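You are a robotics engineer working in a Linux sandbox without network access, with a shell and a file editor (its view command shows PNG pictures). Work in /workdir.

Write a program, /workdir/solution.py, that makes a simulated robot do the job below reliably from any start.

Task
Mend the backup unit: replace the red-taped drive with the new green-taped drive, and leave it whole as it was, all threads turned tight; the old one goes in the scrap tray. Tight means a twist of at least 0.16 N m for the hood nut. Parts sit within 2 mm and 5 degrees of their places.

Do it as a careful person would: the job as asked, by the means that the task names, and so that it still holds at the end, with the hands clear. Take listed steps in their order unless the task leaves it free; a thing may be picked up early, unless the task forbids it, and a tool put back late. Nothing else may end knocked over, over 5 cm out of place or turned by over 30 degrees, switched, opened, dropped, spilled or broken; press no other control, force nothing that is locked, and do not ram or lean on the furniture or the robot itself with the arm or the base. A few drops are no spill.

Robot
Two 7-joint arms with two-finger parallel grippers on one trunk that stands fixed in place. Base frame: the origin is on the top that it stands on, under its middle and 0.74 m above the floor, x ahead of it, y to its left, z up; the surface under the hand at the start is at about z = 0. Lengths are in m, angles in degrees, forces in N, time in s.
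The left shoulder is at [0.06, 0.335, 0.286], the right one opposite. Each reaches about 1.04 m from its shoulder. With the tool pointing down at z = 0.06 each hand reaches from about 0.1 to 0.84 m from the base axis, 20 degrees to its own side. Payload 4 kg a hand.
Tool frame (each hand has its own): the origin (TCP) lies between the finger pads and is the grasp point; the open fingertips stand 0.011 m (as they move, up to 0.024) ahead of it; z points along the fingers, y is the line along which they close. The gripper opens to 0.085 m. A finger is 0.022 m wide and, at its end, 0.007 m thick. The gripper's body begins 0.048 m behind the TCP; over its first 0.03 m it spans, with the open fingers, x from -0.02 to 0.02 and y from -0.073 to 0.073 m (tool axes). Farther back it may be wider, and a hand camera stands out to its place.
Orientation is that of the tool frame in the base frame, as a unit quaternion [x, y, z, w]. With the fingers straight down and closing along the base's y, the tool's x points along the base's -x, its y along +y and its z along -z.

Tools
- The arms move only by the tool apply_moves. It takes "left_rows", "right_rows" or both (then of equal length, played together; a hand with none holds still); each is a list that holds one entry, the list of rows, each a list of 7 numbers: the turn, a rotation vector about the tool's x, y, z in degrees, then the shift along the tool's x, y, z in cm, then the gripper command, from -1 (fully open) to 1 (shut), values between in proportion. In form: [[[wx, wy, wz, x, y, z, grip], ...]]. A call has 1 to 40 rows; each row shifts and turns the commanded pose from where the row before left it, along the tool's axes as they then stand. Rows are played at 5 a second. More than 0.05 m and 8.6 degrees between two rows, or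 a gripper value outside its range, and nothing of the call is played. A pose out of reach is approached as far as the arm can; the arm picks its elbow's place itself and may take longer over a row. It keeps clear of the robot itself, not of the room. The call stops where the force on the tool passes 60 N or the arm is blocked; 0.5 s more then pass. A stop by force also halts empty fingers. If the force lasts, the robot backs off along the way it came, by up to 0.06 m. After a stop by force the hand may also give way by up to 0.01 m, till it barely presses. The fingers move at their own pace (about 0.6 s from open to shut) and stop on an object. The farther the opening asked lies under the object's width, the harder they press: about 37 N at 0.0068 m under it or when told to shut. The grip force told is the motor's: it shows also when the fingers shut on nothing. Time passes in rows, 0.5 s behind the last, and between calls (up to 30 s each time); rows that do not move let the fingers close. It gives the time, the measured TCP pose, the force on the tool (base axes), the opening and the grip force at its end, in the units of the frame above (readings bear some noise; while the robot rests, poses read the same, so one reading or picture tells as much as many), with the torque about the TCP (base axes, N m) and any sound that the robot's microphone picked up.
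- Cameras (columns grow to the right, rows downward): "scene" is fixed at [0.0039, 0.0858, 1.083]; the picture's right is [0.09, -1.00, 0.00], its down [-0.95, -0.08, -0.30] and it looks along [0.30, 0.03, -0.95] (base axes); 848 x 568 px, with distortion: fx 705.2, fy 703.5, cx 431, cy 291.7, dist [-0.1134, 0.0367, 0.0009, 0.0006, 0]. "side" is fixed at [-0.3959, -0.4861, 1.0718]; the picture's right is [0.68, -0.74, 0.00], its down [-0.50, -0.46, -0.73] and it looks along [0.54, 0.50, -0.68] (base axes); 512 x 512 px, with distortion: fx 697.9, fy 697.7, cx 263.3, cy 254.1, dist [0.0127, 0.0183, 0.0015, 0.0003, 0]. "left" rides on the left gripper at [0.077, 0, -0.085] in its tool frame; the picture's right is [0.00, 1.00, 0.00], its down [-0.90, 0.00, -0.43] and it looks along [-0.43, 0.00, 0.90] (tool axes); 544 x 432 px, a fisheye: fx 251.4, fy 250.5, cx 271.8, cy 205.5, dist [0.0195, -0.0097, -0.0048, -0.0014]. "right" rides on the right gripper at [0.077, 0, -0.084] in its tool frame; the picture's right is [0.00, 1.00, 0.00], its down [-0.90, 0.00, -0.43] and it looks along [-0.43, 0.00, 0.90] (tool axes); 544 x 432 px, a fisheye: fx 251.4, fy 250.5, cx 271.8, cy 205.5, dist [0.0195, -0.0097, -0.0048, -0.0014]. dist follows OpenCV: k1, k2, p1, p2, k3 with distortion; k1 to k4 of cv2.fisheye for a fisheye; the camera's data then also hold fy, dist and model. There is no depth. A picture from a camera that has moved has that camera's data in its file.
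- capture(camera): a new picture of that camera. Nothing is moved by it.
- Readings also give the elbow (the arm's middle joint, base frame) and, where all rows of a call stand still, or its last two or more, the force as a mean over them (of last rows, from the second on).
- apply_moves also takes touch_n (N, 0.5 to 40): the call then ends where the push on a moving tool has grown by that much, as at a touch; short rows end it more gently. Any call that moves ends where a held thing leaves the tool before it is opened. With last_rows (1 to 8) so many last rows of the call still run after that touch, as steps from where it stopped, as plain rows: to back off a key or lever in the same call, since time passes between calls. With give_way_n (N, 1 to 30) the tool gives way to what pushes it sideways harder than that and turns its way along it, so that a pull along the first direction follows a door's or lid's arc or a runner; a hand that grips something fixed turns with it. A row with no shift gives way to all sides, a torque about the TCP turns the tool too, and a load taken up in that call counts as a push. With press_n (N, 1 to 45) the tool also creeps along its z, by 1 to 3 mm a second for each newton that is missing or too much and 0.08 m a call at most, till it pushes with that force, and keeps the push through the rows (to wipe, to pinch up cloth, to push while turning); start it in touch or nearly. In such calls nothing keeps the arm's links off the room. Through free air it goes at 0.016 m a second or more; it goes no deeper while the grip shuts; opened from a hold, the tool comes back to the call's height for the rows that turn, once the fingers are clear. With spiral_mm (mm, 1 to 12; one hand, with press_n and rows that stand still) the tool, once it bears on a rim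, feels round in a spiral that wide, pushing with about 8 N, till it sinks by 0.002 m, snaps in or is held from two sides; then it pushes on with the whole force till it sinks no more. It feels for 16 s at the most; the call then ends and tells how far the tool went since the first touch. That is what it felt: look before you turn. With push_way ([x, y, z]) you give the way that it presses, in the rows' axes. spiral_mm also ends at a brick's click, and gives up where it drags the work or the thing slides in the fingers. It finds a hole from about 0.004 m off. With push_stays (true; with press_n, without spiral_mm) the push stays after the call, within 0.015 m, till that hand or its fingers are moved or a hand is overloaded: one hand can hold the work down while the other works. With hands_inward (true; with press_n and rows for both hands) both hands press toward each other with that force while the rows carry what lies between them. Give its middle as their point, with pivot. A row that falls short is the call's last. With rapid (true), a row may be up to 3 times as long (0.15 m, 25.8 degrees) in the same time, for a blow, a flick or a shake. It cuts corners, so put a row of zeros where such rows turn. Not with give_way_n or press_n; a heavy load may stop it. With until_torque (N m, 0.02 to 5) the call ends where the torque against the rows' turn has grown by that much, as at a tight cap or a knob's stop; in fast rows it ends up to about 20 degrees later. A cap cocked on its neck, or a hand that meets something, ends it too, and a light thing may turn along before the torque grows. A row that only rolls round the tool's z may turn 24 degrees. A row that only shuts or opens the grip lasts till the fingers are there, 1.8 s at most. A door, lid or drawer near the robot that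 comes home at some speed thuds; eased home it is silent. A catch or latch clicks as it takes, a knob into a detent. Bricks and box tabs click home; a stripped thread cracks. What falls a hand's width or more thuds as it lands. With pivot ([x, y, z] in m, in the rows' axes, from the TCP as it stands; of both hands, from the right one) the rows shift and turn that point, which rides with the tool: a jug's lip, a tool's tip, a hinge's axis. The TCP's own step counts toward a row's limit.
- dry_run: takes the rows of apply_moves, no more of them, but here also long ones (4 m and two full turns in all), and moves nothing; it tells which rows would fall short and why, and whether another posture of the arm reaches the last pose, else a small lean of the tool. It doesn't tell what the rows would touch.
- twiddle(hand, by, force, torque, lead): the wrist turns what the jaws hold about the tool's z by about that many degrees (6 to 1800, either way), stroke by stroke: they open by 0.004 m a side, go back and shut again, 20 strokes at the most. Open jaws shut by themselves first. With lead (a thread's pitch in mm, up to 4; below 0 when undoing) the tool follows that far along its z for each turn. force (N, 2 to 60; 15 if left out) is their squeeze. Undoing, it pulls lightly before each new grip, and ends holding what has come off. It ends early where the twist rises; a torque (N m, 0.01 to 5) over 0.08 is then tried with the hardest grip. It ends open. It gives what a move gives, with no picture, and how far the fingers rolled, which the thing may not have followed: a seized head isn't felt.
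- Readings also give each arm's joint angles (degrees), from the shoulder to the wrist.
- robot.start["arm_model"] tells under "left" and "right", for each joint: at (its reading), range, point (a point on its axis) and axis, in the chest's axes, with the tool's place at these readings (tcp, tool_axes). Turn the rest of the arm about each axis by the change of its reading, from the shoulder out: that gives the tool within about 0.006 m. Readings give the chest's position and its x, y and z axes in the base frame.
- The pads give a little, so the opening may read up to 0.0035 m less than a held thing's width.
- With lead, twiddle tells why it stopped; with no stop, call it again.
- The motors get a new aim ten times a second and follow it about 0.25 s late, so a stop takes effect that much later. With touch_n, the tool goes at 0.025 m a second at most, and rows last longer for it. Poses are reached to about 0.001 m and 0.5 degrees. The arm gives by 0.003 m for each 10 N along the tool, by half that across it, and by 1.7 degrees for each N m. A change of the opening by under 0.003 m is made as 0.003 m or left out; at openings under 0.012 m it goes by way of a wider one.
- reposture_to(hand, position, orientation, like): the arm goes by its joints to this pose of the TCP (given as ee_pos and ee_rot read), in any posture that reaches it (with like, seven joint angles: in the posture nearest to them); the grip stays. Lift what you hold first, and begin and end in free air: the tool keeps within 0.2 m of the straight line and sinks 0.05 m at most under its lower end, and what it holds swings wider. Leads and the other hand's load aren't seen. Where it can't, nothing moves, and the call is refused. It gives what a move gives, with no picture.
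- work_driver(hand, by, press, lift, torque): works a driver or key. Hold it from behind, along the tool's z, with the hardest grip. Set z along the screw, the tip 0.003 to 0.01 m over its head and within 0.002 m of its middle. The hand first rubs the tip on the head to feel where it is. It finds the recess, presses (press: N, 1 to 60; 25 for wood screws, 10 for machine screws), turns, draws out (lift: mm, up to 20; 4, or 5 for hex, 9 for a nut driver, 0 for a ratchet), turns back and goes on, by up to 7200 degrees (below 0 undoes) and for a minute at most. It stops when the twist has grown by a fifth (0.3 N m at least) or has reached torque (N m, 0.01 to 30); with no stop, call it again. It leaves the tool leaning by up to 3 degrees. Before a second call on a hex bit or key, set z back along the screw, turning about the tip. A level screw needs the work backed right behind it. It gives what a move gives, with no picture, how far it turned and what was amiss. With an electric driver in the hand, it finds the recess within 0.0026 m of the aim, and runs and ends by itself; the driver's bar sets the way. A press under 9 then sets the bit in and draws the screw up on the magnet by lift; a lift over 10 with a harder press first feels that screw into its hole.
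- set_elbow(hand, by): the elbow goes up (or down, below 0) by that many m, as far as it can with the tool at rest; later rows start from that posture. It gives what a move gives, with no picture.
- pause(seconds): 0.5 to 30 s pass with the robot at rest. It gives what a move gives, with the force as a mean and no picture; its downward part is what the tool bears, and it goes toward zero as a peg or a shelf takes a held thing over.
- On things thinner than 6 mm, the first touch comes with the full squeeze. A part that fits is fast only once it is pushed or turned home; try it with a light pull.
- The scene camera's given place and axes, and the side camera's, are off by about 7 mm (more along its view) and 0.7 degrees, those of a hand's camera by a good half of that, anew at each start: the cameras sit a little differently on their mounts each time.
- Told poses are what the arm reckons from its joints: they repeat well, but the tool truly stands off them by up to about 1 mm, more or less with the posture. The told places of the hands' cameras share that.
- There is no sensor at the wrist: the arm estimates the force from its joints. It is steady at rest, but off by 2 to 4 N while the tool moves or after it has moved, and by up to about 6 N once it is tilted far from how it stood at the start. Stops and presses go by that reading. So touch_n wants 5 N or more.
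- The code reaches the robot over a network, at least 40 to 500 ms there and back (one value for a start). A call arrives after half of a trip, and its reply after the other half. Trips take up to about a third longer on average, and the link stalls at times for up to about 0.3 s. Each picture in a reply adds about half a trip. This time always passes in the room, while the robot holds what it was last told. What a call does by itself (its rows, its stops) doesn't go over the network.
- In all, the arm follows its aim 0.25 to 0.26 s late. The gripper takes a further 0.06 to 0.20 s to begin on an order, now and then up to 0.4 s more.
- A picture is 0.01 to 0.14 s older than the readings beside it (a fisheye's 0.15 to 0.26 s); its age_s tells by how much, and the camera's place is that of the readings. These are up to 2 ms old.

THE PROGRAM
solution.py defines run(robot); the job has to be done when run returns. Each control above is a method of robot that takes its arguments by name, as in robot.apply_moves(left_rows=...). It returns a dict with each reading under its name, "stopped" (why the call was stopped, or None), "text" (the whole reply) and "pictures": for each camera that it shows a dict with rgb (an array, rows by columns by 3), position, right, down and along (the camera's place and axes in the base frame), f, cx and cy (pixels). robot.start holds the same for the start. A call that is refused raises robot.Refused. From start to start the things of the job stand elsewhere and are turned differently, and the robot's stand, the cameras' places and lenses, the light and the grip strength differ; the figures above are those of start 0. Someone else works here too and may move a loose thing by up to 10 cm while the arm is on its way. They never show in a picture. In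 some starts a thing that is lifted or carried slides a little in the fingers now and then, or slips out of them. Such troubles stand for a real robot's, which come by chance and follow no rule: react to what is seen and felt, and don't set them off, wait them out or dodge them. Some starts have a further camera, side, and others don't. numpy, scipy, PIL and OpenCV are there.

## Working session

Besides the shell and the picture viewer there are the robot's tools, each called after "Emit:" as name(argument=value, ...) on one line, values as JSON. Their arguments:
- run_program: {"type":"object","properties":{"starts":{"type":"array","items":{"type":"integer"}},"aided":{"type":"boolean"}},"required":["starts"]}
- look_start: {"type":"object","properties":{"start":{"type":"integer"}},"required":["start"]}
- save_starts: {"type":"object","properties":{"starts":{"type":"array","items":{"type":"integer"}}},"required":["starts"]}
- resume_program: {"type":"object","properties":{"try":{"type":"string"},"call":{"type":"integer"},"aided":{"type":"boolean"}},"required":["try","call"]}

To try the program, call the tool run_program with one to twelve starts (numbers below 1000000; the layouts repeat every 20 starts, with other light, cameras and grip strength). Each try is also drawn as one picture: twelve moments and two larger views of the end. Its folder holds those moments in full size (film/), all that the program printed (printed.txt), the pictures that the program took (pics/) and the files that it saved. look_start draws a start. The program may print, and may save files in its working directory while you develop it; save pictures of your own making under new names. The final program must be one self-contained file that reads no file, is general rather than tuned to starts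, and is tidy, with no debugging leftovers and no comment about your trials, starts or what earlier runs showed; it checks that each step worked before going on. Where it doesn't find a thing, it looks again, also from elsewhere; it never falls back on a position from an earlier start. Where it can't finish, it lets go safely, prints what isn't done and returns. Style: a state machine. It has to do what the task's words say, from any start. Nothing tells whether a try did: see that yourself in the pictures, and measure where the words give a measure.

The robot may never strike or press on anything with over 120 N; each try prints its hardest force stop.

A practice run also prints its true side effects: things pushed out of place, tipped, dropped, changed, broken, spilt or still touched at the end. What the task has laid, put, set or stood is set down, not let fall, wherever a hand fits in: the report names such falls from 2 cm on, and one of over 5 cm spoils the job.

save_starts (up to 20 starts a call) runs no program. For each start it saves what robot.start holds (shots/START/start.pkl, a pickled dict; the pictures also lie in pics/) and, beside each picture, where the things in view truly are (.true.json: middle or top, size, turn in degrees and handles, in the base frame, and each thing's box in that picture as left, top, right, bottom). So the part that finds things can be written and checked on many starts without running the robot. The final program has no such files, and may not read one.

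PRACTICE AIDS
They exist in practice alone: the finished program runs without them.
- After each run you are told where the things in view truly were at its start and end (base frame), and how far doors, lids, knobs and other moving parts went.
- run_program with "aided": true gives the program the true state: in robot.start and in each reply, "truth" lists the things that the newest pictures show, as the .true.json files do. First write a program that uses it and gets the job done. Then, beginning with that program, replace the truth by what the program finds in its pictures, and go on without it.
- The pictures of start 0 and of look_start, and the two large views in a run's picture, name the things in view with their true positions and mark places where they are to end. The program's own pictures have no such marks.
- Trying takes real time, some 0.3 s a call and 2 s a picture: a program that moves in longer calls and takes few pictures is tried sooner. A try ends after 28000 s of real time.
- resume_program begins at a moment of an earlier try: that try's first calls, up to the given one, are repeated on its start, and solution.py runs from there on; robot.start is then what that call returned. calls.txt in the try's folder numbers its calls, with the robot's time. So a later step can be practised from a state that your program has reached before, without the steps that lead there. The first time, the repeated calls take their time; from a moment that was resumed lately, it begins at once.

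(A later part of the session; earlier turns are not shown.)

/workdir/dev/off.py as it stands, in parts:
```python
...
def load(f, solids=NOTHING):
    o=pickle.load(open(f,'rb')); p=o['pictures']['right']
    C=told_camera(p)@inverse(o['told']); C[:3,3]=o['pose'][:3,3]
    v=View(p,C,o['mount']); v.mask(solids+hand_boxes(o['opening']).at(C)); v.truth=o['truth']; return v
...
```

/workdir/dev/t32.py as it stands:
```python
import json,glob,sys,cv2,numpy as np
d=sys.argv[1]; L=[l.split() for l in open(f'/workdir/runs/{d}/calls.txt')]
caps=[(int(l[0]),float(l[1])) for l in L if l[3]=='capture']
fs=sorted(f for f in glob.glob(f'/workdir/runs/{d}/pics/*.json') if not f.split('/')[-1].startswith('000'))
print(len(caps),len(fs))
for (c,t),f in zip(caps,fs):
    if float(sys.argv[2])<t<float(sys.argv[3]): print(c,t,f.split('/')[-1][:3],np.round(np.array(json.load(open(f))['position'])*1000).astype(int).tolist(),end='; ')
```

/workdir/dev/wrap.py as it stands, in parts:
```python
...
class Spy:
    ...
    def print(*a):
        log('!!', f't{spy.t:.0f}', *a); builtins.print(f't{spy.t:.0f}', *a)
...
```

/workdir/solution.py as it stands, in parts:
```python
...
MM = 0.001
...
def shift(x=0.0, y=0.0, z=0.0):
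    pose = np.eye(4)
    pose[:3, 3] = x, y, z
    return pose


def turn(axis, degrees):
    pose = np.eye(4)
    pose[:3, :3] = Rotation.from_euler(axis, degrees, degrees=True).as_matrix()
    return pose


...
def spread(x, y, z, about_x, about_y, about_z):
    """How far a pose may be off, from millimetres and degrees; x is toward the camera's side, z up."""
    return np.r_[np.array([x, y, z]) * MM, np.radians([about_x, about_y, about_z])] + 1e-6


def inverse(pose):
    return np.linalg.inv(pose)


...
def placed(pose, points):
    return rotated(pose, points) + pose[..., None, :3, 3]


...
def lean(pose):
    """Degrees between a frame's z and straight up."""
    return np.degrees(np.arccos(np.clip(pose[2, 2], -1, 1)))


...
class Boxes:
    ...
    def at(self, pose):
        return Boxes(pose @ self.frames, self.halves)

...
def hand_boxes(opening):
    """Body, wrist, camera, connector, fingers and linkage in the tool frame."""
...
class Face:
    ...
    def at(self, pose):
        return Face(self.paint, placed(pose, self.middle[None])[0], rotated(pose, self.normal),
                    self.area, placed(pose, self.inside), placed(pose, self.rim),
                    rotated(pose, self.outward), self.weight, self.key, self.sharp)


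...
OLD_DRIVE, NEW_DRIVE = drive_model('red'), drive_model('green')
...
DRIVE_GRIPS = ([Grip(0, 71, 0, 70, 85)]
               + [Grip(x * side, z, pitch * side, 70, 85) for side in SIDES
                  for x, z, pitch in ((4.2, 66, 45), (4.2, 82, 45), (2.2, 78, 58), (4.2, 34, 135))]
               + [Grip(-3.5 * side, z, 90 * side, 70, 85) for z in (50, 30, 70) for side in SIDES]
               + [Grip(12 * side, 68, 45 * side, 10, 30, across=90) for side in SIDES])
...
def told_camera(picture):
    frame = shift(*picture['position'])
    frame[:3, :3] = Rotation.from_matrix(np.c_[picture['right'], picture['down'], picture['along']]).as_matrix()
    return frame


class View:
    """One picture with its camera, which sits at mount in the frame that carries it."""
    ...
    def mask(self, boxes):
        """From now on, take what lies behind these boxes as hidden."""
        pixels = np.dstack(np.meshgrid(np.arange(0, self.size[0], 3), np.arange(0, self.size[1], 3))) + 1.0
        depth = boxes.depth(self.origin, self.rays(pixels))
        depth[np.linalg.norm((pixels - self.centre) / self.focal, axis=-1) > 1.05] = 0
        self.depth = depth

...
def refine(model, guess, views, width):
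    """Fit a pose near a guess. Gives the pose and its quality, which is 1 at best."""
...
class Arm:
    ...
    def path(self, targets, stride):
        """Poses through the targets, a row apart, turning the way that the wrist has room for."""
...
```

```bash
cd /workdir && sed -n 1398,1540p solution.py; sed -n 1755,1975p solution.py
```

```text
                        return first, last
        raise Mishap(f'there is no way to move the {part.name}')

    # ---- handling

    def hover(self, hold):
        self.arm.asked_opening = hold.grip.opening
        self.travel(hold.tool @ shift(z=-APPROACH))

    def approach(self, hold):
        """From where they hover, bring the open fingers round a part."""
        if self.arm.feel(hold.tool, STEADY) and np.linalg.norm(self.arm.pose[:3, 3] - hold.tool[:3, 3]) > 3 * MM:
            self.bumps.append(hold.tool)
            raise Mishap(f'the fingers met something on their way to the {hold.part.name}')
        self.arm.settle(hold.tool)

    def check_grip(self, hold):
        if not hold.fills(self.arm.opening):
            raise Mishap(f'the fingers do not hold the {hold.part.name}')
        self.hold = hold

    def take(self, hold):
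        self.hover(hold)
        if not self.still_there(hold.part):
            raise Mishap(f'the {hold.part.name} has been moved')
        self.approach(hold)
        self.arm.open_to(0.0)
        if not hold.fills(self.arm.opening):
            self.arm.open_to(hold.grip.opening)
        self.check_grip(hold)
        self.gauge(JUST_GRIPPED)

    def lift(self):
        """Draw the held part straight up, slowly at first, until it is clear."""
        self.arm.go(raised(self.arm.aim, 14 * MM), stride=STEADY)
        self.check_grip(self.hold)

    def release(self, opening=None):
        part, opening = self.hold.part, opening or self.hold.grip.opening
        part.pose, self.hold = self.arm.pose @ self.hold.in_hand, None
        self.arm.open_to(opening)

    def withdraw(self):
        with suppress(OutOfReach):
            self.arm.go(self.arm.aim @ shift(z=-APPROACH), stride=3 * STEADY)

    def touch_down(self, tool):
        """Lower the held part until it stands, which should be with the tool at this pose."""
        part = self.hold.part
        if self.arm.feel(raised(tool, 10 * MM), STEADY):
            self.shunned += part.model.boxes.at(tool @ self.hold.in_hand)
            raise Mishap(f'something is in the way of the {part.name}')
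        if not self.arm.feel(raised(tool, -10 * MM)):
            raise Mishap(f'the {part.name} did not come to rest')

    def set_down(self, goal):
        """Carry the held part to a resting pose, lower it until it touches, and let go."""
        hold = self.hold
        self.travel(raised(hold.tool_for(goal), 30 * MM))
        self.check_grip(hold)
        self.gauge(CARRIED if hold.grip.from_top else SWUNG)
        self.touch_down(hold.tool_for(goal))
        self.release()
        hold.part.pose = shift(*hold.part.middle()[:2] - hold.part.model.middle_at(goal)[:2]) @ goal
        self.withdraw()

    def move_to_board(self, part):
        """Stand a part on bare board, or take the next step toward that."""
        plan = self.plan_move(part)
        if self.hold and not plan:
            raise Mishap(f'there is no room to set the {part.name} down')
        plan = plan or self.plan_clearing(part)
        if plan:
            hold, goal = plan
            if not self.hold:
                self.take(hold)
            self.lift()
            self.set_down(goal)
            self.find(hold.part)
        else:
            self.push(part)

    def push(self, part):
        first, last = self.plan_push(part)
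        self.arm.asked_opening = 0.0
        self.travel(first @ shift(z=-APPROACH))
        if not self.arm.feel(first, STEADY):
            self.arm.feel(last, STEADY, force=2 * TOUCH)
        self.withdraw()
        self.search(part, part.middle() + last[:3, 3] - first[:3, 3])

    def fetch(self, part, goals, top_only):
        """Take a part so that it can go to one of the goals, setting it right first if need be."""
        self.find(part)
        for _ in range(4):
            plan = self.plan(part, goals, SNUG, top_only=top_only)
            if plan:
                self.take(plan[0])
                self.lift()
                return plan[1]
            self.move_to_board(part)
        raise Mishap(f'the {part.name} cannot be taken the right way')

    def fit(self, part, entry, home):
        """Put a part on its seat; it meets its guides at entry above that, and is in below home."""
        self.fetch(part, [part.seat], top_only=True)
        for _ in range(3):
            self.travel(self.clear_above(self.hold.tool_for(part.seat)))
            self.check_grip(self.hold)
            self.gauge(CARRIED)
            tool = self.hold.tool_for(part.seat)
            if not self.arm.feel(raised(tool, entry + 4 * MM), STEADY):
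                self.arm.settle(raised(tool, entry + 3 * MM))
            if self.sink(tool, home):
                self.release()
                return
        raise Mishap(f'the {part.name} does not go in')

    def sink(self, tool, home):
        """Lower the held part, feeling round if it stands on an edge. Tells whether it got home."""
        for last_chance in (False, True):
            lowest = raised(self.arm.aim, tool[2, 3] - 5 * MM - self.arm.aim[2, 3])
            self.arm.feel(lowest, STEADY if self.arm.aim[2, 3] > tool[2, 3] + 30 * MM else GENTLE)
            if self.gauge(CARRIED)[2, 3] - self.hold.part.seat[2, 3] < home:
                return True
            if not last_chance:
                self.arm.press(10, rows=5, spiral_mm=4)
        return False


# ---------------------------------------------------------------- the job

THREAD_PITCH = 0.8  # mm
THREAD_LENGTH = 5 * MM
ON_STUD = spread(1, 1, 3, 0, 0, 0)
TIGHT, FIRM = 0.19, 0.3  # N m: the twist that has to be felt, and the one that is tried for on top
PLUG_PUSH = (30, 42)  # N
ATTEMPTS = 8
CALIBRATION_LOOKS = (  # camera swing, height, and how far the tool stands back from the unit's middle
    (0, 0.20, 0.045), (-45, 0.19, 0.04), (-85, 0.19, 0.03), (-85, 0.28, 0.0), (0, 0.19, 0.085),
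    (0, 0.19, 0.0), (45, 0.19, 0.04), (85, 0.19, 0.03), (85, 0.28, 0.0))


    def remove_bar(self):
        bar = self.bench.bar
        if bar.pose is None:
            bar.pose = bar.seat
        self.bench.find(bar)
        self.put_aside(bar)

    def measure_case(self):
        """Measure the open case anew, by its rim."""
        bench = self.bench
        views = [bench.look_at(bench.unit[:3, 3], swing=swing, height=0.2) for swing in (-90, 0)]
        for view in views:
            view.mask(bench.obstacles() + bench.hand().at(view.carrier))
        pose, quality = refine(RIM, bench.unit, views, spread(1.5, 1.5, 0.5, 0, 0, 1))
        if quality > GOOD_FIT:
            self.place_unit(upright(*pose[:2, 3], 0, heading(pose)), closed=False)

    def tray_floor(self):
        tray = self.bench.tray.pose
        return upright(*tray[:2, 3], BOARD_TOP + TRAY_FLOOR, heading(tray))

    def in_tray(self):
        corners = OLD_DRIVE.boxes.at(inverse(self.tray_floor()) @ self.bench.old_drive.pose).corners()
        return (np.abs(corners) < TRAY.boxes.corners().max(0)).all()

    def find_bay(self):
        """Find where, and which way round, the old drive stands in the case; that is the new drive's seat."""
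        bench, drive = self.bench, self.bench.old_drive
        self.measure_case()
        bench.search(drive, bench.unit[:3, 3])
        top, views = OLD_DRIVE.top_at(drive.pose), bench.close_looks(drive, drive.pose)
        ways_round = [upright(*top[:2], BAY_FLOOR, heading(bench.unit) + angle) for angle in (0, 180)]
        pose, quality = max((refine(OLD_DRIVE, way, views, RESTING) for way in ways_round), key=quality_of)
        if quality < GOOD_FIT:
            raise Mishap('the red-taped drive is not seen in its bay')
        half_turns = round(wrapped(heading(pose) - heading(bench.unit)) / 180)
        drive.pose = pose
        bench.new_drive.seat = upright(*OLD_DRIVE.top_at(pose)[:2], BAY_FLOOR, heading(bench.unit) + 180 * half_turns)

    def scrap_old_drive(self):
        bench, drive = self.bench, self.bench.old_drive
        bench.find(bench.tray)
        if bench.new_drive.seat is None:
            self.find_bay()
        else:
            bench.find(drive)
        if not self.in_tray():
            self.move_old_drive()
        if not self.in_tray():
            raise Mishap('the red-taped drive does not lie in the tray yet')

    def move_old_drive(self):
        """Bring the old drive into the tray if it can be taken as it lies, else set it right first."""
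        bench, drive = self.bench, self.bench.old_drive
        holds = bench.holds(drive, drive.pose, top_only=True) if drive.tilt() < 45 else []
        from_top = next((hold for hold in holds if self.arm.can_reach(hold.tool)), None)
        lying = [self.tray_floor() @ OLD_DRIVE.resting(rest, angle, 0.0)
                 for angle in (0, 180) for rest in OLD_DRIVE.sides]
        plan = (from_top, None) if from_top else bench.plan(drive, lying, SNUG, OLD_DRIVE.sides)
        if not plan:
            bench.move_to_board(drive)
            return
        bench.take(plan[0])
        bench.lift()
        if from_top:
            self.tip_into_tray()
        else:
            bench.set_down(plan[1])
        bench.find(bench.tray)
        bench.find(drive, spread(10, 8, 0.5, 0.5, 0.5, 8))

    def tipping_arcs(self):
        """Ways to stand the held drive's foot in the tray and let it turn in the fingers until it lies.

        Each is a list of tool poses, with the pose in which the drive ends.
        """
        hold = self.bench.hold
        tips = placed(inverse(hold.in_hand), fingertip(hold.grip.width) * UP[None])[0, 2]
        pinch = np.array([[0, 0, (tips + DRIVE_LENGTH) / 2]])
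        pinch_in_hand = placed(hold.in_hand, pinch)[0]
        for last_lean, side, way in itertools.product((0, 22, 35), (0, 180), (0, 180)):
            foot = self.tray_floor() @ turn('z', way) @ shift(x=DRIVE_LENGTH / 2)
            arc = []
            for share in np.linspace(0, 1, 18):
                drive = foot @ turn('y', -22 - 58 * share) @ shift(x=5 * MM)
                tool = foot @ turn('y', -22 - (last_lean - 22) * share) @ FINGERS_DOWN @ turn('z', side)
                tool[:3, 3] = placed(drive, pinch)[0] - rotated(tool, pinch_in_hand)
                arc.append(tool)
            lying = foot @ turn('y', -90) @ shift(x=5 * MM)
            yield arc, lying @ turn('z', 0 if (arc[0] @ hold.in_hand)[:3, 1] @ foot[:3, 1] > 0 else 180)

    def tip_into_tray(self):
        bench, arm = self.bench, self.arm
        bench.travel(bench.clear_above(arm.aim))
        bench.gauge(CARRIED)
        obstacles, hand = bench.obstacles(), hand_boxes(79 * MM)
        arcs = [(arc, lying) for arc, lying in self.tipping_arcs()
                if all(in_reach(tool) and hand.at(tool).gap(obstacles) > -MM for tool in arc)]
        if not arcs:
            raise Mishap('there is no room to lay the drive in the tray')
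        arc, lying = min(arcs, key=lambda option: abs(wrapped(facing(option[0][0]) - 90)) // 60)
        bench.travel(raised(arc[0], APPROACH))
        bench.check_grip(bench.hold)
        if not bench.still_there(bench.tray):
            return self.tip_into_tray()
        bench.touch_down(arc[0])
        early = arm.pose[2, 3] - arc[0][2, 3]
        arm.go(*[raised(tool, early * (1 - share)) for tool, share in zip(arc, np.linspace(0, 1, len(arc)))])
        bench.release(79 * MM)
        bench.old_drive.pose = lying
        bench.withdraw()

    # ---- putting together

    def seated(self, part, height=1.5 * MM):
        """Whether a part is on its seat, going by its top, which is what the camera sees of it."""
        aside = np.linalg.norm((part.model.top_at(part.pose) - part.model.top_at(part.seat))[:2])
        _, above, tilt = part.offset(part.seat)
        return aside < 2 * MM and above < height and tilt < 4

    def fit(self, part, entry, home):
        """Fit a part unless it is found on its seat already."""
        bench = self.bench
        if part.offset(part.seat)[0] < 4 * MM:
            bench.find(part, KNOWN)
            if self.seated(part, home):
                return
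        bench.fit(part, entry, home)
        bench.withdraw()
        bench.find(part, KNOWN)
        if not self.seated(part, home):
            raise Mishap(f'the {part.name} is not on its seat')

    def fit_new_drive(self):
        bench, arm, drive = self.bench, self.arm, self.bench.new_drive
        self.fit(drive, entry=66 * MM, home=5 * MM)
        on_top = drive.seat @ Grip(0, DRIVE_LENGTH / MM, 0, 0, 0).tool
        on_top = on_top @ turn('z', 0 if abs(wrapped(facing(on_top) - 90)) < 90 else 180)
        arm.asked_opening = 0.0
        bench.travel(raised(on_top, CLEARANCE))
        if not arm.feel(raised(on_top, -7 * MM)):
            raise Mishap('the fingers did not meet the top of the drive')
        for force in PLUG_PUSH:
            if not arm.heard('snap'):
                arm.press(force, rows=6)
        bench.withdraw()
        bench.find(drive, KNOWN)
        if not self.seated(drive):
            raise Mishap('the new drive is not home')

    def fit_bar(self):
        self.measure_case()
        self.fit(self.bench.bar, entry=STUD_TOP - BAR_SEAT, home=2.5 * MM)

    def fit_hood(self):
        self.fit(self.bench.hood, entry=14 * MM, home=2.5 * MM)

    def tighten(self, tool):
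        """Run a nut down. Tells whether it is tight; weak fingers may slip before it is firm."""
        for _ in range(6):
            if 'rose to the torque' in self.twist(tool, 720, TIGHT):
                self.twist(tool, 45, FIRM)
                if 'rose to the torque' in self.twist(tool, 90, TIGHT):
                    return True
        return False

    def fit_nut(self, nut):
        bench = self.bench
        self.fit(nut, entry=STUD_TOP - NUT_SEAT, home=8.5 * MM)
        hold = self.reach_round(nut, 2 * MM)
        tight = self.tighten(hold.tool)
        self.arm.open_to(hold.grip.opening)
        bench.withdraw()
        nut.pose = nut.seat
        bench.find(nut, ON_STUD)
        if not (tight and self.seated(nut, 2 * MM)):
            raise Mishap(f'the {nut.name} is not tight')

    def fit_left_nut(self):
        self.fit_nut(self.bench.nuts[1])

    def fit_right_nut(self):
        self.fit_nut(self.bench.nuts[0])

    def check_result(self):
        """The old drive has to lie in the tray still."""
        self.scrap_old_drive()

    # ---- after a mishap

    def recover(self):
        """Empty the hand safely, then find whatever is not known to be in its place."""
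        bench, arm = self.bench, self.arm
        if bench.hold and not bench.hold.fills(arm.opening):
            part, bench.hold = bench.hold.part, None
            part.pose, part.lost = shift(*arm.pose[:2, 3]), True
        if bench.hold:
            if arm.fell_short:
                arm.come_free()
            bench.gauge(SWUNG)
            bench.move_to_board(bench.hold.part)
        elif bench.board is not None:
            bench.withdraw()
        for part in bench.parts:
            if part.lost:
                bench.search(part)

    def leave(self):
        """Put down what is still held, and take the hand clear."""
        arm = self.arm
        for move in (lambda: self.bench.hold and arm.feel(raised(arm.aim, -arm.aim[2, 3]), STEADY),
                     lambda: arm.open_to(min(arm.opening + 15 * MM, FULL_OPENING)),
                     lambda: arm.go(within_reach(raised(arm.aim, max(0.0, HIGH_UP - arm.aim[2, 3]))))):
            try:
                move()
            except (Mishap, self.robot.Refused) as mishap:
                print(f'leaving: {mishap}')


def run(robot):
    Job(robot).run()
```

```bash
cd /workdir && sed -n 300,408p solution.py; python3 dev/t32.py 038_start206 880 1100
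```

```text
PAINTS = ('teal', 'green', 'red', 'orange', 'brass', 'dull brass', 'white', 'dark')


def flipped(height):
    return shift(z=height) @ turn('x', 180)


def drive_model(tape):
    rectangle = Face.rectangle
    faces = [rectangle(tape, (-4.7, 4.7, 14, 34, 100, 100), 1, 6, key=True),
             rectangle(tape, (-4.7, 4.7, -34, -14, 100, 100), 1, 6, key=True),
             rectangle('dark', (-4, 4, -13, 13, 100, 100), 1, 2, sharp=False),
             rectangle('green', (5, 5, -30, 30, 9, 51.5), 1, 1, key=True),
             rectangle('dark', (5, 5, -34, 34, 53, 100), 1, 0.4),
             rectangle(tape, (-5, -5, -27, 27, 78, 92), -1, 2, key=True),
             rectangle('white', (-5, -5, -33, 33, 6, 76), -1, 0.6, sharp=False)]
    label = rectangle('white', (-5, -5, -34, 34, 5, 99), -1, 0.0, corner=5)
    return Model(faces + [label], Boxes.of((-5, 5, -35, 35, 0, 100)),
                 rests=(np.eye(4), turn('y', 90), turn('y', -90), turn('x', 90), turn('x', -90)))


def nut_model():
    """A knurled barrel on a narrow collar; the thread takes only with the collar down."""
    wall = Face.rectangle('dull brass', (11, 11, -4.5, 4.5, 4, 16), 1, 0.5, sharp=False)
    wall.inside = wall.inside[::5]
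    faces = [Face.disc('brass', 0, 16, 12, 1, key=True), Face.hole(0, 16, 2.5, 1),
             Face.disc('brass', 0, 4, 12, -1, key=True), Face.hole(0, 0, 2.5, -1)]
    faces += [wall.at(turn('z', angle)) for angle in range(0, 360, 45)]
    return Model(faces, Boxes.of((-11.3, 11.3, -11.3, 11.3, 4, 16), (-6.5, 6.5, -6.5, 6.5, 0, 4)),
                 rests=(np.eye(4), turn('y', 90), turn('y', 180)),
                 twins=[turn('z', angle) for angle in range(0, 360, 15)], is_round=True)


def hood_model():
    rectangle = Face.rectangle
    faces = [rectangle('white', (-30, 30, -8, 8, 72, 72), 1, 5, key=True),
             rectangle('dark', (-78, 78, -46, 46, 47, 47), 1, 0.4),
             Face.hole(66, 47, 3, 1), Face.hole(-66, 47, 3, 1)]
    for sign in (-1, 1):
        faces += [rectangle('dark', (-78, 78, sign * 46, sign * 46, 0, 47), sign, 0.3, sharp=False),
                  rectangle('dark', (sign * 78, sign * 78, -46, 46, 0, 47), sign, 0.3, sharp=False)]
    return Model(faces, Boxes.of((-78, 78, -46, 46, 0, 47), (-30, 30, -8, 8, 47, 74)),
                 rests=(np.eye(4), turn('x', 90)), twins=(np.eye(4), turn('z', 180)))


def bar_model():
    faces = []
    for z, sign in ((10, 1), (0, -1)):
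        faces += [Face.rectangle('orange', (-73, 73, -12, 12, z, z), sign, key=True, corner=4),
                  Face.rectangle('orange', (-73, 73, sign * 12, sign * 12, 0, 10), sign, 0.7, sharp=False),
                  Face.hole(66, z, 3.2, sign), Face.hole(-66, z, 3.2, sign)]
    twins = [a @ b for a in (np.eye(4), flipped(10 * MM)) for b in (np.eye(4), turn('z', 180))]
    return Model(faces, Boxes.of((-73, 73, -12, 12, 0, 10)), rests=(np.eye(4), turn('x', 90)), twins=twins)


def tray_model():
    opening = Face.rectangle('red', (-80, 80, -62.5, 62.5, 35, 35), 1, key=True, corner=14)
    boxes = Boxes.of((-80, 80, -62.5, 62.5, 0, 4), (-80, 80, 59, 62.5, 0, 35), (-80, 80, -62.5, -59, 0, 35),
                     (76.5, 80, -62.5, 62.5, 0, 35), (-80, -76.5, -62.5, 62.5, 0, 35))
    return Model([opening], boxes, twins=(np.eye(4), turn('z', 180)))


def rim_model():
    strips = []
    for sign in (-1, 1):
        strips += [(-75, 75, sign * 43.5, sign * 46, 86, 86), (sign * 75.5, sign * 78, -43, 43, 86, 86)]
    return Model([Face.rectangle('white', strip, 1, key=True) for strip in strips], CASE)


SIDES = (1, -1)
HOLDER = Boxes.of((-14, 14, -44, 44, 0, 38))
CASE_BODY = Boxes.of((-78, 78, -46, 46, 0, 86))
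CASE = CASE_BODY + Boxes.of((62, 70, -4, 4, 86, 145), (-70, -62, -4, 4, 86, 145),
                            *[(54 * x, 87 * x, 22 * y, 55 * y, 0, 24) for x in SIDES for y in SIDES])
DRIVE_ROW = Boxes.of((-50, 50, -35, 35, 86, 120))
OLD_DRIVE, NEW_DRIVE = drive_model('red'), drive_model('green')
NUT, HOOD, BAR, TRAY, RIM = nut_model(), hood_model(), bar_model(), tray_model(), rim_model()
NUT_TOP = Model(NUT.faces[:1], NUT.boxes)
CLOSED_UNIT = Model([face.at(shift(z=HOOD_SEAT)) for face in HOOD.faces[:2]]
                    + [Face.disc('brass', x, 149, 12, 1, 8, key=True) for x in (-66, 66)], CASE)


class Grip:
    """A way to hold a part, from millimetres and degrees in its frame.

    The fingertips reach (x, z) with the hand leaning by pitch; across turns all that about z.
    """

    def __init__(self, x, z, pitch, width, opening, across=0):
        self.width, self.opening = width * MM, opening * MM
        self.from_top = pitch == across == 0
        self.tool = (turn('z', across) @ shift(x * MM, 0, z * MM) @ turn('y', pitch)
                     @ FINGERS_DOWN @ shift(z=-fingertip(self.width)))


NUT_GRIPS = [Grip(x, z, -pitch, 22, 36)
             for x, z, pitch in ((0, 2.7, 0), (2, 6, 20), (2, 7.8, 32), (2, 9.5, 45), (2, 6.5, 135), (8, 10, 90))]
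HOOD_GRIPS = [Grip(0, 51, 0, 16, 40)] + [Grip(2 * side, 58, 45 * side, 59, 80, across=90) for side in SIDES]
BAR_GRIPS = [Grip(x, 1.8, 0, 24, 42) for x in (0, 25, -25, 48, -48)]
DRIVE_GRIPS = ([Grip(0, 71, 0, 70, 85)]
               + [Grip(x * side, z, pitch * side, 70, 85) for side in SIDES
                  for x, z, pitch in ((4.2, 66, 45), (4.2, 82, 45), (2.2, 78, 58), (4.2, 34, 135))]
               + [Grip(-3.5 * side, z, 90 * side, 70, 85) for z in (50, 30, 70) for side in SIDES]
               + [Grip(12 * side, 68, 45 * side, 10, 30, across=90) for side in SIDES])


# ---------------------------------------------------------------- vision

BOARD_COLOUR = np.array([103.0, 165.0, 172.0])
137 137
242 885.1 274 [240, 213, 273]; 244 887.8 276 [239, 213, 311]; 247 892.8 279 [238, 213, 272]; 250 912.3 282 [239, 218, 270]; 252 915.2 284 [239, 213, 311]; 259 924.8 291 [238, 213, 245]; 262 931.3 295 [235, 210, 239]; 263 931.9 296 [235, 210, 239]; 267 938.0 300 [234, 330, 232]; 273 947.8 306 [234, 247, 268]; 275 950.8 308 [235, 338, 267]; 277 954.0 310 [234, 245, 268]; 279 957.1 312 [235, 335, 268]; 283 960.7 316 [234, 341, 224]; 289 969.4 322 [234, 342, 179]; 292 974.7 325 [238, 213, 310]; 297 984.6 331 [237, 213, 191]; 301 990.9 335 [240, 117, 279]; 303 993.9 337 [240, 206, 279]; 310 1007.4 344 [239, 118, 280]; 312 1010.5 346 [240, 208, 279]; 314 1015.4 348 [286, 150, 284]; 316 1020.3 350 [239, 196, 285]; 318 1025.0 352 [388, -42, 205]; 320 1028.1 354 [388, 50, 204]; 324 1032.1 358 [388, 54, 162]; 328 1037.9 363 [388, 53, 118]; 331 1043.6 366 [239, 226, 274]; 338 1053.7 373 [238, 226, 230]; 342 1059.5 377 [240, 132, 291]; 344 1062.5 379 [240, 222, 291]; 346 1066.1 381 [363, 136, 241]; 348 1069.2 383 [363, 226, 242]; 352 1073.3 387 [364, 231, 212]; 356 1079.2 391 [365, 230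, 167]; 359 1084.5 394 [239, 225, 325]; 365 1094.3 401 [240, 225, 246]; 
```

```bash
cd /workdir && python3 dev/t32.py 038_start206 780 892; python3 - <<'E'
from PIL import Image
import glob
ids=[264,267,270,274,279,282,284,291,295]
W=Image.new('RGB',(544*3,432*3))
for k,i in enumerate(ids):
    f=glob.glob(f'runs/038_start206/pics/{i:03d}_right.png')
    if f: W.paste(Image.open(f[0]).convert('RGB'),(544*(k%3),432*(k//3)))
    else: print('none',i)
W.save('/tmp/m206.png')
E
```

```text
137 137
191 782.5 220 [239, 122, 305]; 193 785.4 222 [239, 201, 304]; 196 788.9 225 [238, 211, 236]; 200 795.2 229 [239, 211, 191]; 203 799.8 233 [239, 211, 313]; 205 807.9 235 [274, -197, 248]; 212 827.0 242 [274, -153, 205]; 214 830.0 244 [274, -63, 205]; 216 833.3 246 [273, -153, 204]; 218 836.4 248 [273, -64, 204]; 220 839.5 251 [274, -18, 266]; 222 842.6 253 [274, 72, 267]; 226 846.2 257 [274, 76, 224]; 233 855.7 264 [274, 77, 179]; 236 861.0 267 [238, 213, 310]; 239 865.7 270 [238, 213, 275]; 242 885.1 274 [240, 213, 273]; 244 887.8 276 [239, 213, 311]; 
```

View /tmp/m206.png

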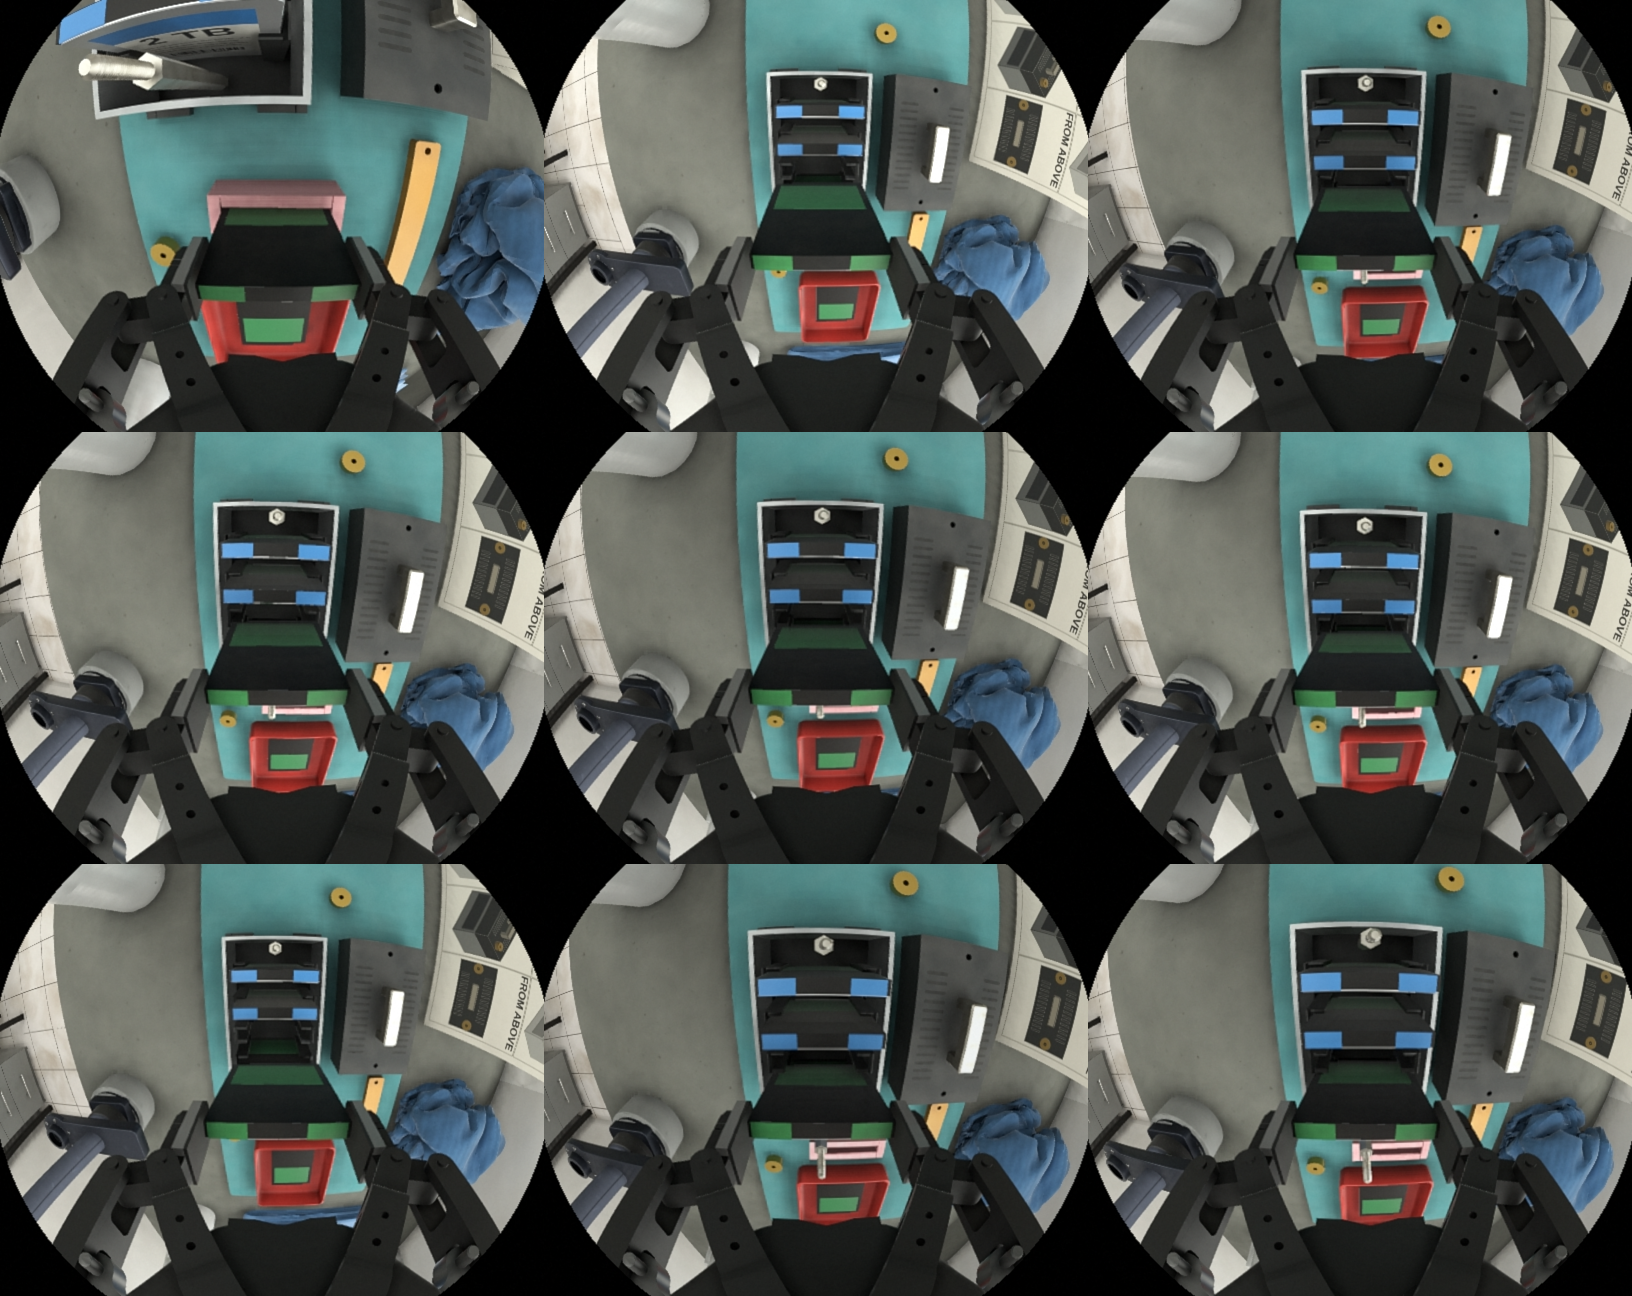

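```bash
cd /workdir && cat dev/t32.py; echo ------; cat dev/t35.py; echo ------; sed -n 440,470p solution.py; sed -n 678,712p solution.py; sed -n 800,812p solution.py; sed -n 963,988p solution.py; sed -n 1255,1268p solution.py; cat runs/038_start206/pics/264_right.json
```

```text
import json,glob,sys,cv2,numpy as np
d=sys.argv[1]; L=[l.split() for l in open(f'/workdir/runs/{d}/calls.txt')]
caps=[(int(l[0]),float(l[1])) for l in L if l[3]=='capture']
fs=sorted(f for f in glob.glob(f'/workdir/runs/{d}/pics/*.json') if not f.split('/')[-1].startswith('000'))
print(len(caps),len(fs))
for (c,t),f in zip(caps,fs):
    if float(sys.argv[2])<t<float(sys.argv[3]): print(c,t,f.split('/')[-1][:3],np.round(np.array(json.load(open(f))['position'])*1000).astype(int).tolist(),end='; ')
------
import sys,pickle,json,glob; sys.path.insert(0,'/workdir')
from solution import *
from PIL import Image
def replay(run,start,cx,cy):
    told=pickle.load(open('/workdir/runs/036_start%d/p060.pkl'%start,'rb'))['told']; S=dict(mount=told)
    def view(n,opening=.085):
        f='/workdir/runs/%s_start%d/pics/%03d_right'%(run,start,n); pic=json.load(open(f+'.json')); pic['rgb']=np.array(Image.open(f+'.png').convert('RGB'))
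        c=told_camera(pic)@inverse(told); v=View(pic,c,S['mount']); v.hand=hand_boxes(opening).at(c); return v
    ns=[int(f.split('/')[-1][:3]) for f in sorted(glob.glob('/workdir/runs/%s_start%d/pics/*_right.json'%(run,start)))][2:11]
    unit=upright(cx,cy,0,90); sg=[]
    for n in ns:
        v=view(n); v.mask(v.hand); sg+=nut_sightings(unit,v)
        if sg: S['mount'],unit,miss=calibrated(told,unit,sg)
    print('calib',len(sg),round(miss,2),np.round(unit[:3,3]*1000,1)); return view,unit
fm=lambda p:'(%.1f %.1f %.1f h%.1f l%.1f)'%(*(p[:3,3]*1000),heading(p),lean(p))
if __name__=='__main__':
    view,unit=replay('035',157,.29,.1); seat=unit@shift(-.015,0,.02)
    vs=[view(n) for n in (203,205,207)]
    for v in vs: v.mask(CASE.at(unit)+v.hand)
    red,q=refine(OLD_DRIVE,seat,vs,RESTING); print('red',fm(red),q); seat=upright(*red[:2,3],.02,90)
    ih=inverse(DRIVE_GRIPS[0].tool)
    for take,carry,sunk,chk in ((257,262,266,(270,272)),(290,293,304,(308,310)),(327,331,338,(342,344))):
        h=ih
        for n,w in ((take,JUST_GRIPPED),(carry,CARRIED),(sunk,CARRIED)):
            try: v=view(n,.07)
            except FileNotFoundError: continue
            v.mask(CASE.at(unit)+v.hand); p,q=refine(NEW_DRIVE,v.carrier@h,[v],w); h=inverse(v.carrier)@p
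        vs=[view(n) for n in chk]
        for v in vs: v.mask(CASE.at(unit)+v.hand)
        p2,q=refine(NEW_DRIVE,p,vs,KNOWN); d=lambda z:np.round(np.linalg.norm((placed(p2,np.array([[0,0,z]]))-placed(seat,np.array([[0,0,z]])))[0,:2])*1000,1)
        print('in hand',fm(p),'check',fm(p2),'q%.2f'%q,'middle off',d(.05),'top off',d(.1))
    view,unit=replay('035',152,.24,.15); seat=unit@shift(-.015,0,.02)
    for ns in ((210,212,214),(228,230,232)):
        vs=[view(n) for n in ns]
        for v in vs: v.mask(CASE.at(unit)+v.hand)
        for nm,w in (('rest',RESTING),('free',ANYHOW)):
            for hd in (0,180):
                p,q=refine(OLD_DRIVE,seat@turn('z',hd),vs,w); print(ns,nm,fm(p),'%.2f'%q)
------


def told_camera(picture):
    frame = shift(*picture['position'])
    frame[:3, :3] = Rotation.from_matrix(np.c_[picture['right'], picture['down'], picture['along']]).as_matrix()
    return frame


class View:
    """One picture with its camera, which sits at mount in the frame that carries it."""

    def __init__(self, picture, carrier, mount):
        self.picture, self.carrier, self.frame = picture, carrier, carrier @ mount
        self.rgb = picture['rgb'].astype(np.float32)
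        self.paints = paint_maps(picture['rgb'])
        self.focal = np.array([picture['f'], picture.get('fy', picture['f'])])
        self.centre = np.array([picture['cx'], picture['cy']])
        self.size = np.array(self.rgb.shape[1::-1])
        self.depth = None

    @property
    def origin(self):
        return self.frame[:3, 3]

    def bend(self, angle):
        """Distance from the picture's centre, in focal lengths, of a ray at this angle."""
        k = self.picture.get('dist', np.zeros(5))
        if self.picture.get('model') == 'fisheye':
            square = angle * angle
            return angle * (1 + square * (k[0] + square * (k[1] + square * (k[2] + square * k[3]))))
        radius = np.tan(np.minimum(angle, 0.9))
    return chosen


def quality_of(fit):
    return fit[1]


def refine(model, guess, views, width):
    """Fit a pose near a guess. Gives the pose and its quality, which is 1 at best."""
    if model.is_round and 45 < lean(guess) < 135:
        return fit_outline(model, guess, views, width)
    climbed = climb(lambda batch: evidence(model, batch, views)[0], pivot_of(model, guess, views), guess, width)
    fits = []
    for start in (guess, climbed):
        pose, on_edges = fit_edges(model, start, views, width, guess)
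        score, in_sight = evidence(model, pose[None], views)
        fits.append((pose, min(on_edges, 0.5 + 0.5 * score[0] / (in_sight[0] + 1e-9))))
    return fits[1] if fits[1][1] > fits[0][1] + 0.03 else fits[0]


def refine_tilt(model, guess, views, width):
    """The best of several fits that begin at different tilts."""
    pivot = pivot_of(model, guess, views)
    starts = [pivot @ turn(axis, angle) @ inverse(pivot) @ guess for axis in 'xy' for angle in (-10, 10)]
    return max((refine(model, start, views, width) for start in (guess, *starts)), key=quality_of)


def settled(model, pose, levels):
    """The resting pose that is nearest to a pose, at the nearest of the levels."""
    up = pose[2, :3]
    nearest = rotated(pose, max((rest[2, :3] for rest in model.rests), key=lambda rest: rest @ up))
    axis = np.cross(nearest, UP)
    middle = shift(*model.middle_at(pose))
    tilt = nudges(np.r_[0, 0, 0, normalised(axis) * np.arccos(np.clip(nearest[2], -1, 1))])
    pose = middle @ tilt @ inverse(middle) @ pose

# ---------------------------------------------------------------- the arm

FULL_OPENING = 85 * MM
SHOULDERS = {'right': np.array([0.06, -0.335, 0.286]), 'left': np.array([0.06, 0.335, 0.286])}
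WRIST = np.array([[0.0, 0.0, -0.31]])
NEAREST, FARTHEST = 0.26, 0.71  # of the wrist from the shoulder
STEEP = 118  # degrees from straight up
FAST, STEADY, GENTLE = 40 * MM, 5 * MM, 2.5 * MM  # per row
APPROACH = 45 * MM
HIGH_UP = 0.30
TOUCH = 7.0  # N


    def heard(self, sound):
        return any(line.startswith('heard') and sound in line for line in self.reply['text'].splitlines())

    def look(self):
        picture = self.robot.capture(camera=self.side)['pictures'][self.side]
        carrier = told_camera(picture) @ inverse(self.told_mount)
        carrier[:3, 3] = self.pose[:3, 3]
        return View(picture, carrier, self.mount)


# ---------------------------------------------------------------- finding and handling the parts

CLEARANCE = 18 * MM
AMPLE, SNUG = 10 * MM, 0.3 * MM  # room round the hand
SHOVE = 15 * MM
RESTING = spread(4, 4, 0.4, 0.3, 0.3, 4)
KNOWN = spread(1, 1, 2, 0.5, 0.5, 1)
ANYHOW = spread(6, 6, 6, 12, 12, 12)
JUST_GRIPPED = spread(2, 0.3, 0.6, 0.3, 1, 0.4)
CARRIED = spread(0.4, 0.2, 4, 0.3, 1.5, 0.3)
SWUNG = spread(3, 0.3, 4, 0.5, 12, 0.5)
LEANS = [turn(axis, angle) for axis in 'xy' for angle in (-35, 35)]
GOOD_FIT = 0.55


        return not part.lost

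    def gauge(self, width):
        """Measure how the held part lies in the hand. Gives its pose."""
        part = self.hold.part
        view = self.look(part)
        pose, quality = refine(part.model, view.carrier @ self.hold.in_hand, [view], width)
        if quality > 0.4:
            self.hold.in_hand = inverse(view.carrier) @ pose
        part.pose = view.carrier @ self.hold.in_hand
        return part.pose

    # ---- planning

{"position": [0.2742, 0.0766, 0.1793], "right": [1.0, 0.0016, -0.0034], "down": [0.0029, -0.9033, 0.4289], "along": [-0.0024, -0.4289, -0.9033], "f": 251.4, "cx": 271.8, "cy": 205.5, "fy": 250.5, "dist": [0.0195, -0.0097, -0.0048, -0.0014], "model": "fisheye", "age_s": 0.228}
```

```bash
cd /workdir && cat > dev/t40.py <<'E'
import sys,pickle,json,glob; sys.path.insert(0,'/workdir')
from solution import *
from PIL import Image
told=pickle.load(open(sorted(glob.glob('/workdir/runs/036_start*/p060.pkl'))[0],'rb'))['told']
def view(run,n,opening=.07):
    f='/workdir/runs/%s/pics/%03d_right'%(run,n); pic=json.load(open(f+'.json')); pic['rgb']=np.array(Image.open(f+'.png').convert('RGB'))
    c=told_camera(pic)@inverse(told); v=View(pic,c,told); v.mask(hand_boxes(opening).at(c)); return v
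base=inverse(DRIVE_GRIPS[0].tool)
for n in (264,267,270,274,276,279,282,284,291,295,322,325,331):
    v=view('038_start206',n)
    fits=[]
    for tw in (0,180):
        for dz in (0,-8,-16,-24):
            fits.append(refine(NEW_DRIVE,v.carrier@base@turn('z',tw)@shift(z=dz*MM),[v],spread(2,.5,4,.5,3,.5)))
    p,q=max(fits,key=quality_of)
    h=inverse(v.carrier)@p
    top=placed(h,np.array([[0,0,.1]]))[0]*1000; foot=p[:3,3]*1000
    print(n,'top in hand',np.round(top,1),'foot',np.round(foot,1),'lean %.1f q %.2f'%(lean(p),q),'tcp z %.1f'%(v.carrier[2,3]*1000))
E
python3 dev/t40.py
```

```text
264 top in hand [-0.6  0.5 -9. ] foot [276.1   2.8   3.9] lean 2.1 q 0.63 tcp z 94.8
267 top in hand [2.  0.2 9. ] foot [240.8 134.5 117.9] lean 1.0 q 0.86 tcp z 226.9
270 top in hand [2.2 0.3 8.8] foot [241.6 131.4  83.3] lean 2.9 q 0.89 tcp z 192.0
274 top in hand [2.5 0.2 6.1] foot [243.5 131.4  84. ] lean 3.6 q 0.84 tcp z 189.9
276 top in hand [1.9 0.1 7. ] foot [241.1 130.2 121.3] lean 3.6 q 0.83 tcp z 228.1
279 top in hand [2.4 0.2 6.4] foot [241.5 126.6  83.6] lean 6.1 q 0.83 tcp z 189.5
282 top in hand [1.8 0.5 6.2] foot [243.3 128.6  81.5] lean 7.7 q 0.78 tcp z 186.8
284 top in hand [2.6 0.4 5.2] foot [242.6 121.9 123.9] lean 8.8 q 0.88 tcp z 228.0
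291 top in hand [2.4 0.4 5.3] foot [241.4 120.5  58.5] lean 9.1 q 0.69 tcp z 162.6
295 top in hand [2.1 0.4 5.1] foot [242.3 120.8  52.3] lean 7.1 q 0.58 tcp z 156.7
322 top in hand [-0.5  0.7 -9.4] foot [237.7 265.6   4.3] lean 1.2 q 0.73 tcp z 95.0
325 top in hand [-0.5  0.7 -9.3] foot [240.9 135.8 135.7] lean 1.0 q 0.74 tcp z 226.5
331 top in hand [-1.4  0.7 -8.8] foot [242.6 132.5  16.9] lean 0.7 q 0.41 tcp z 108.1
```

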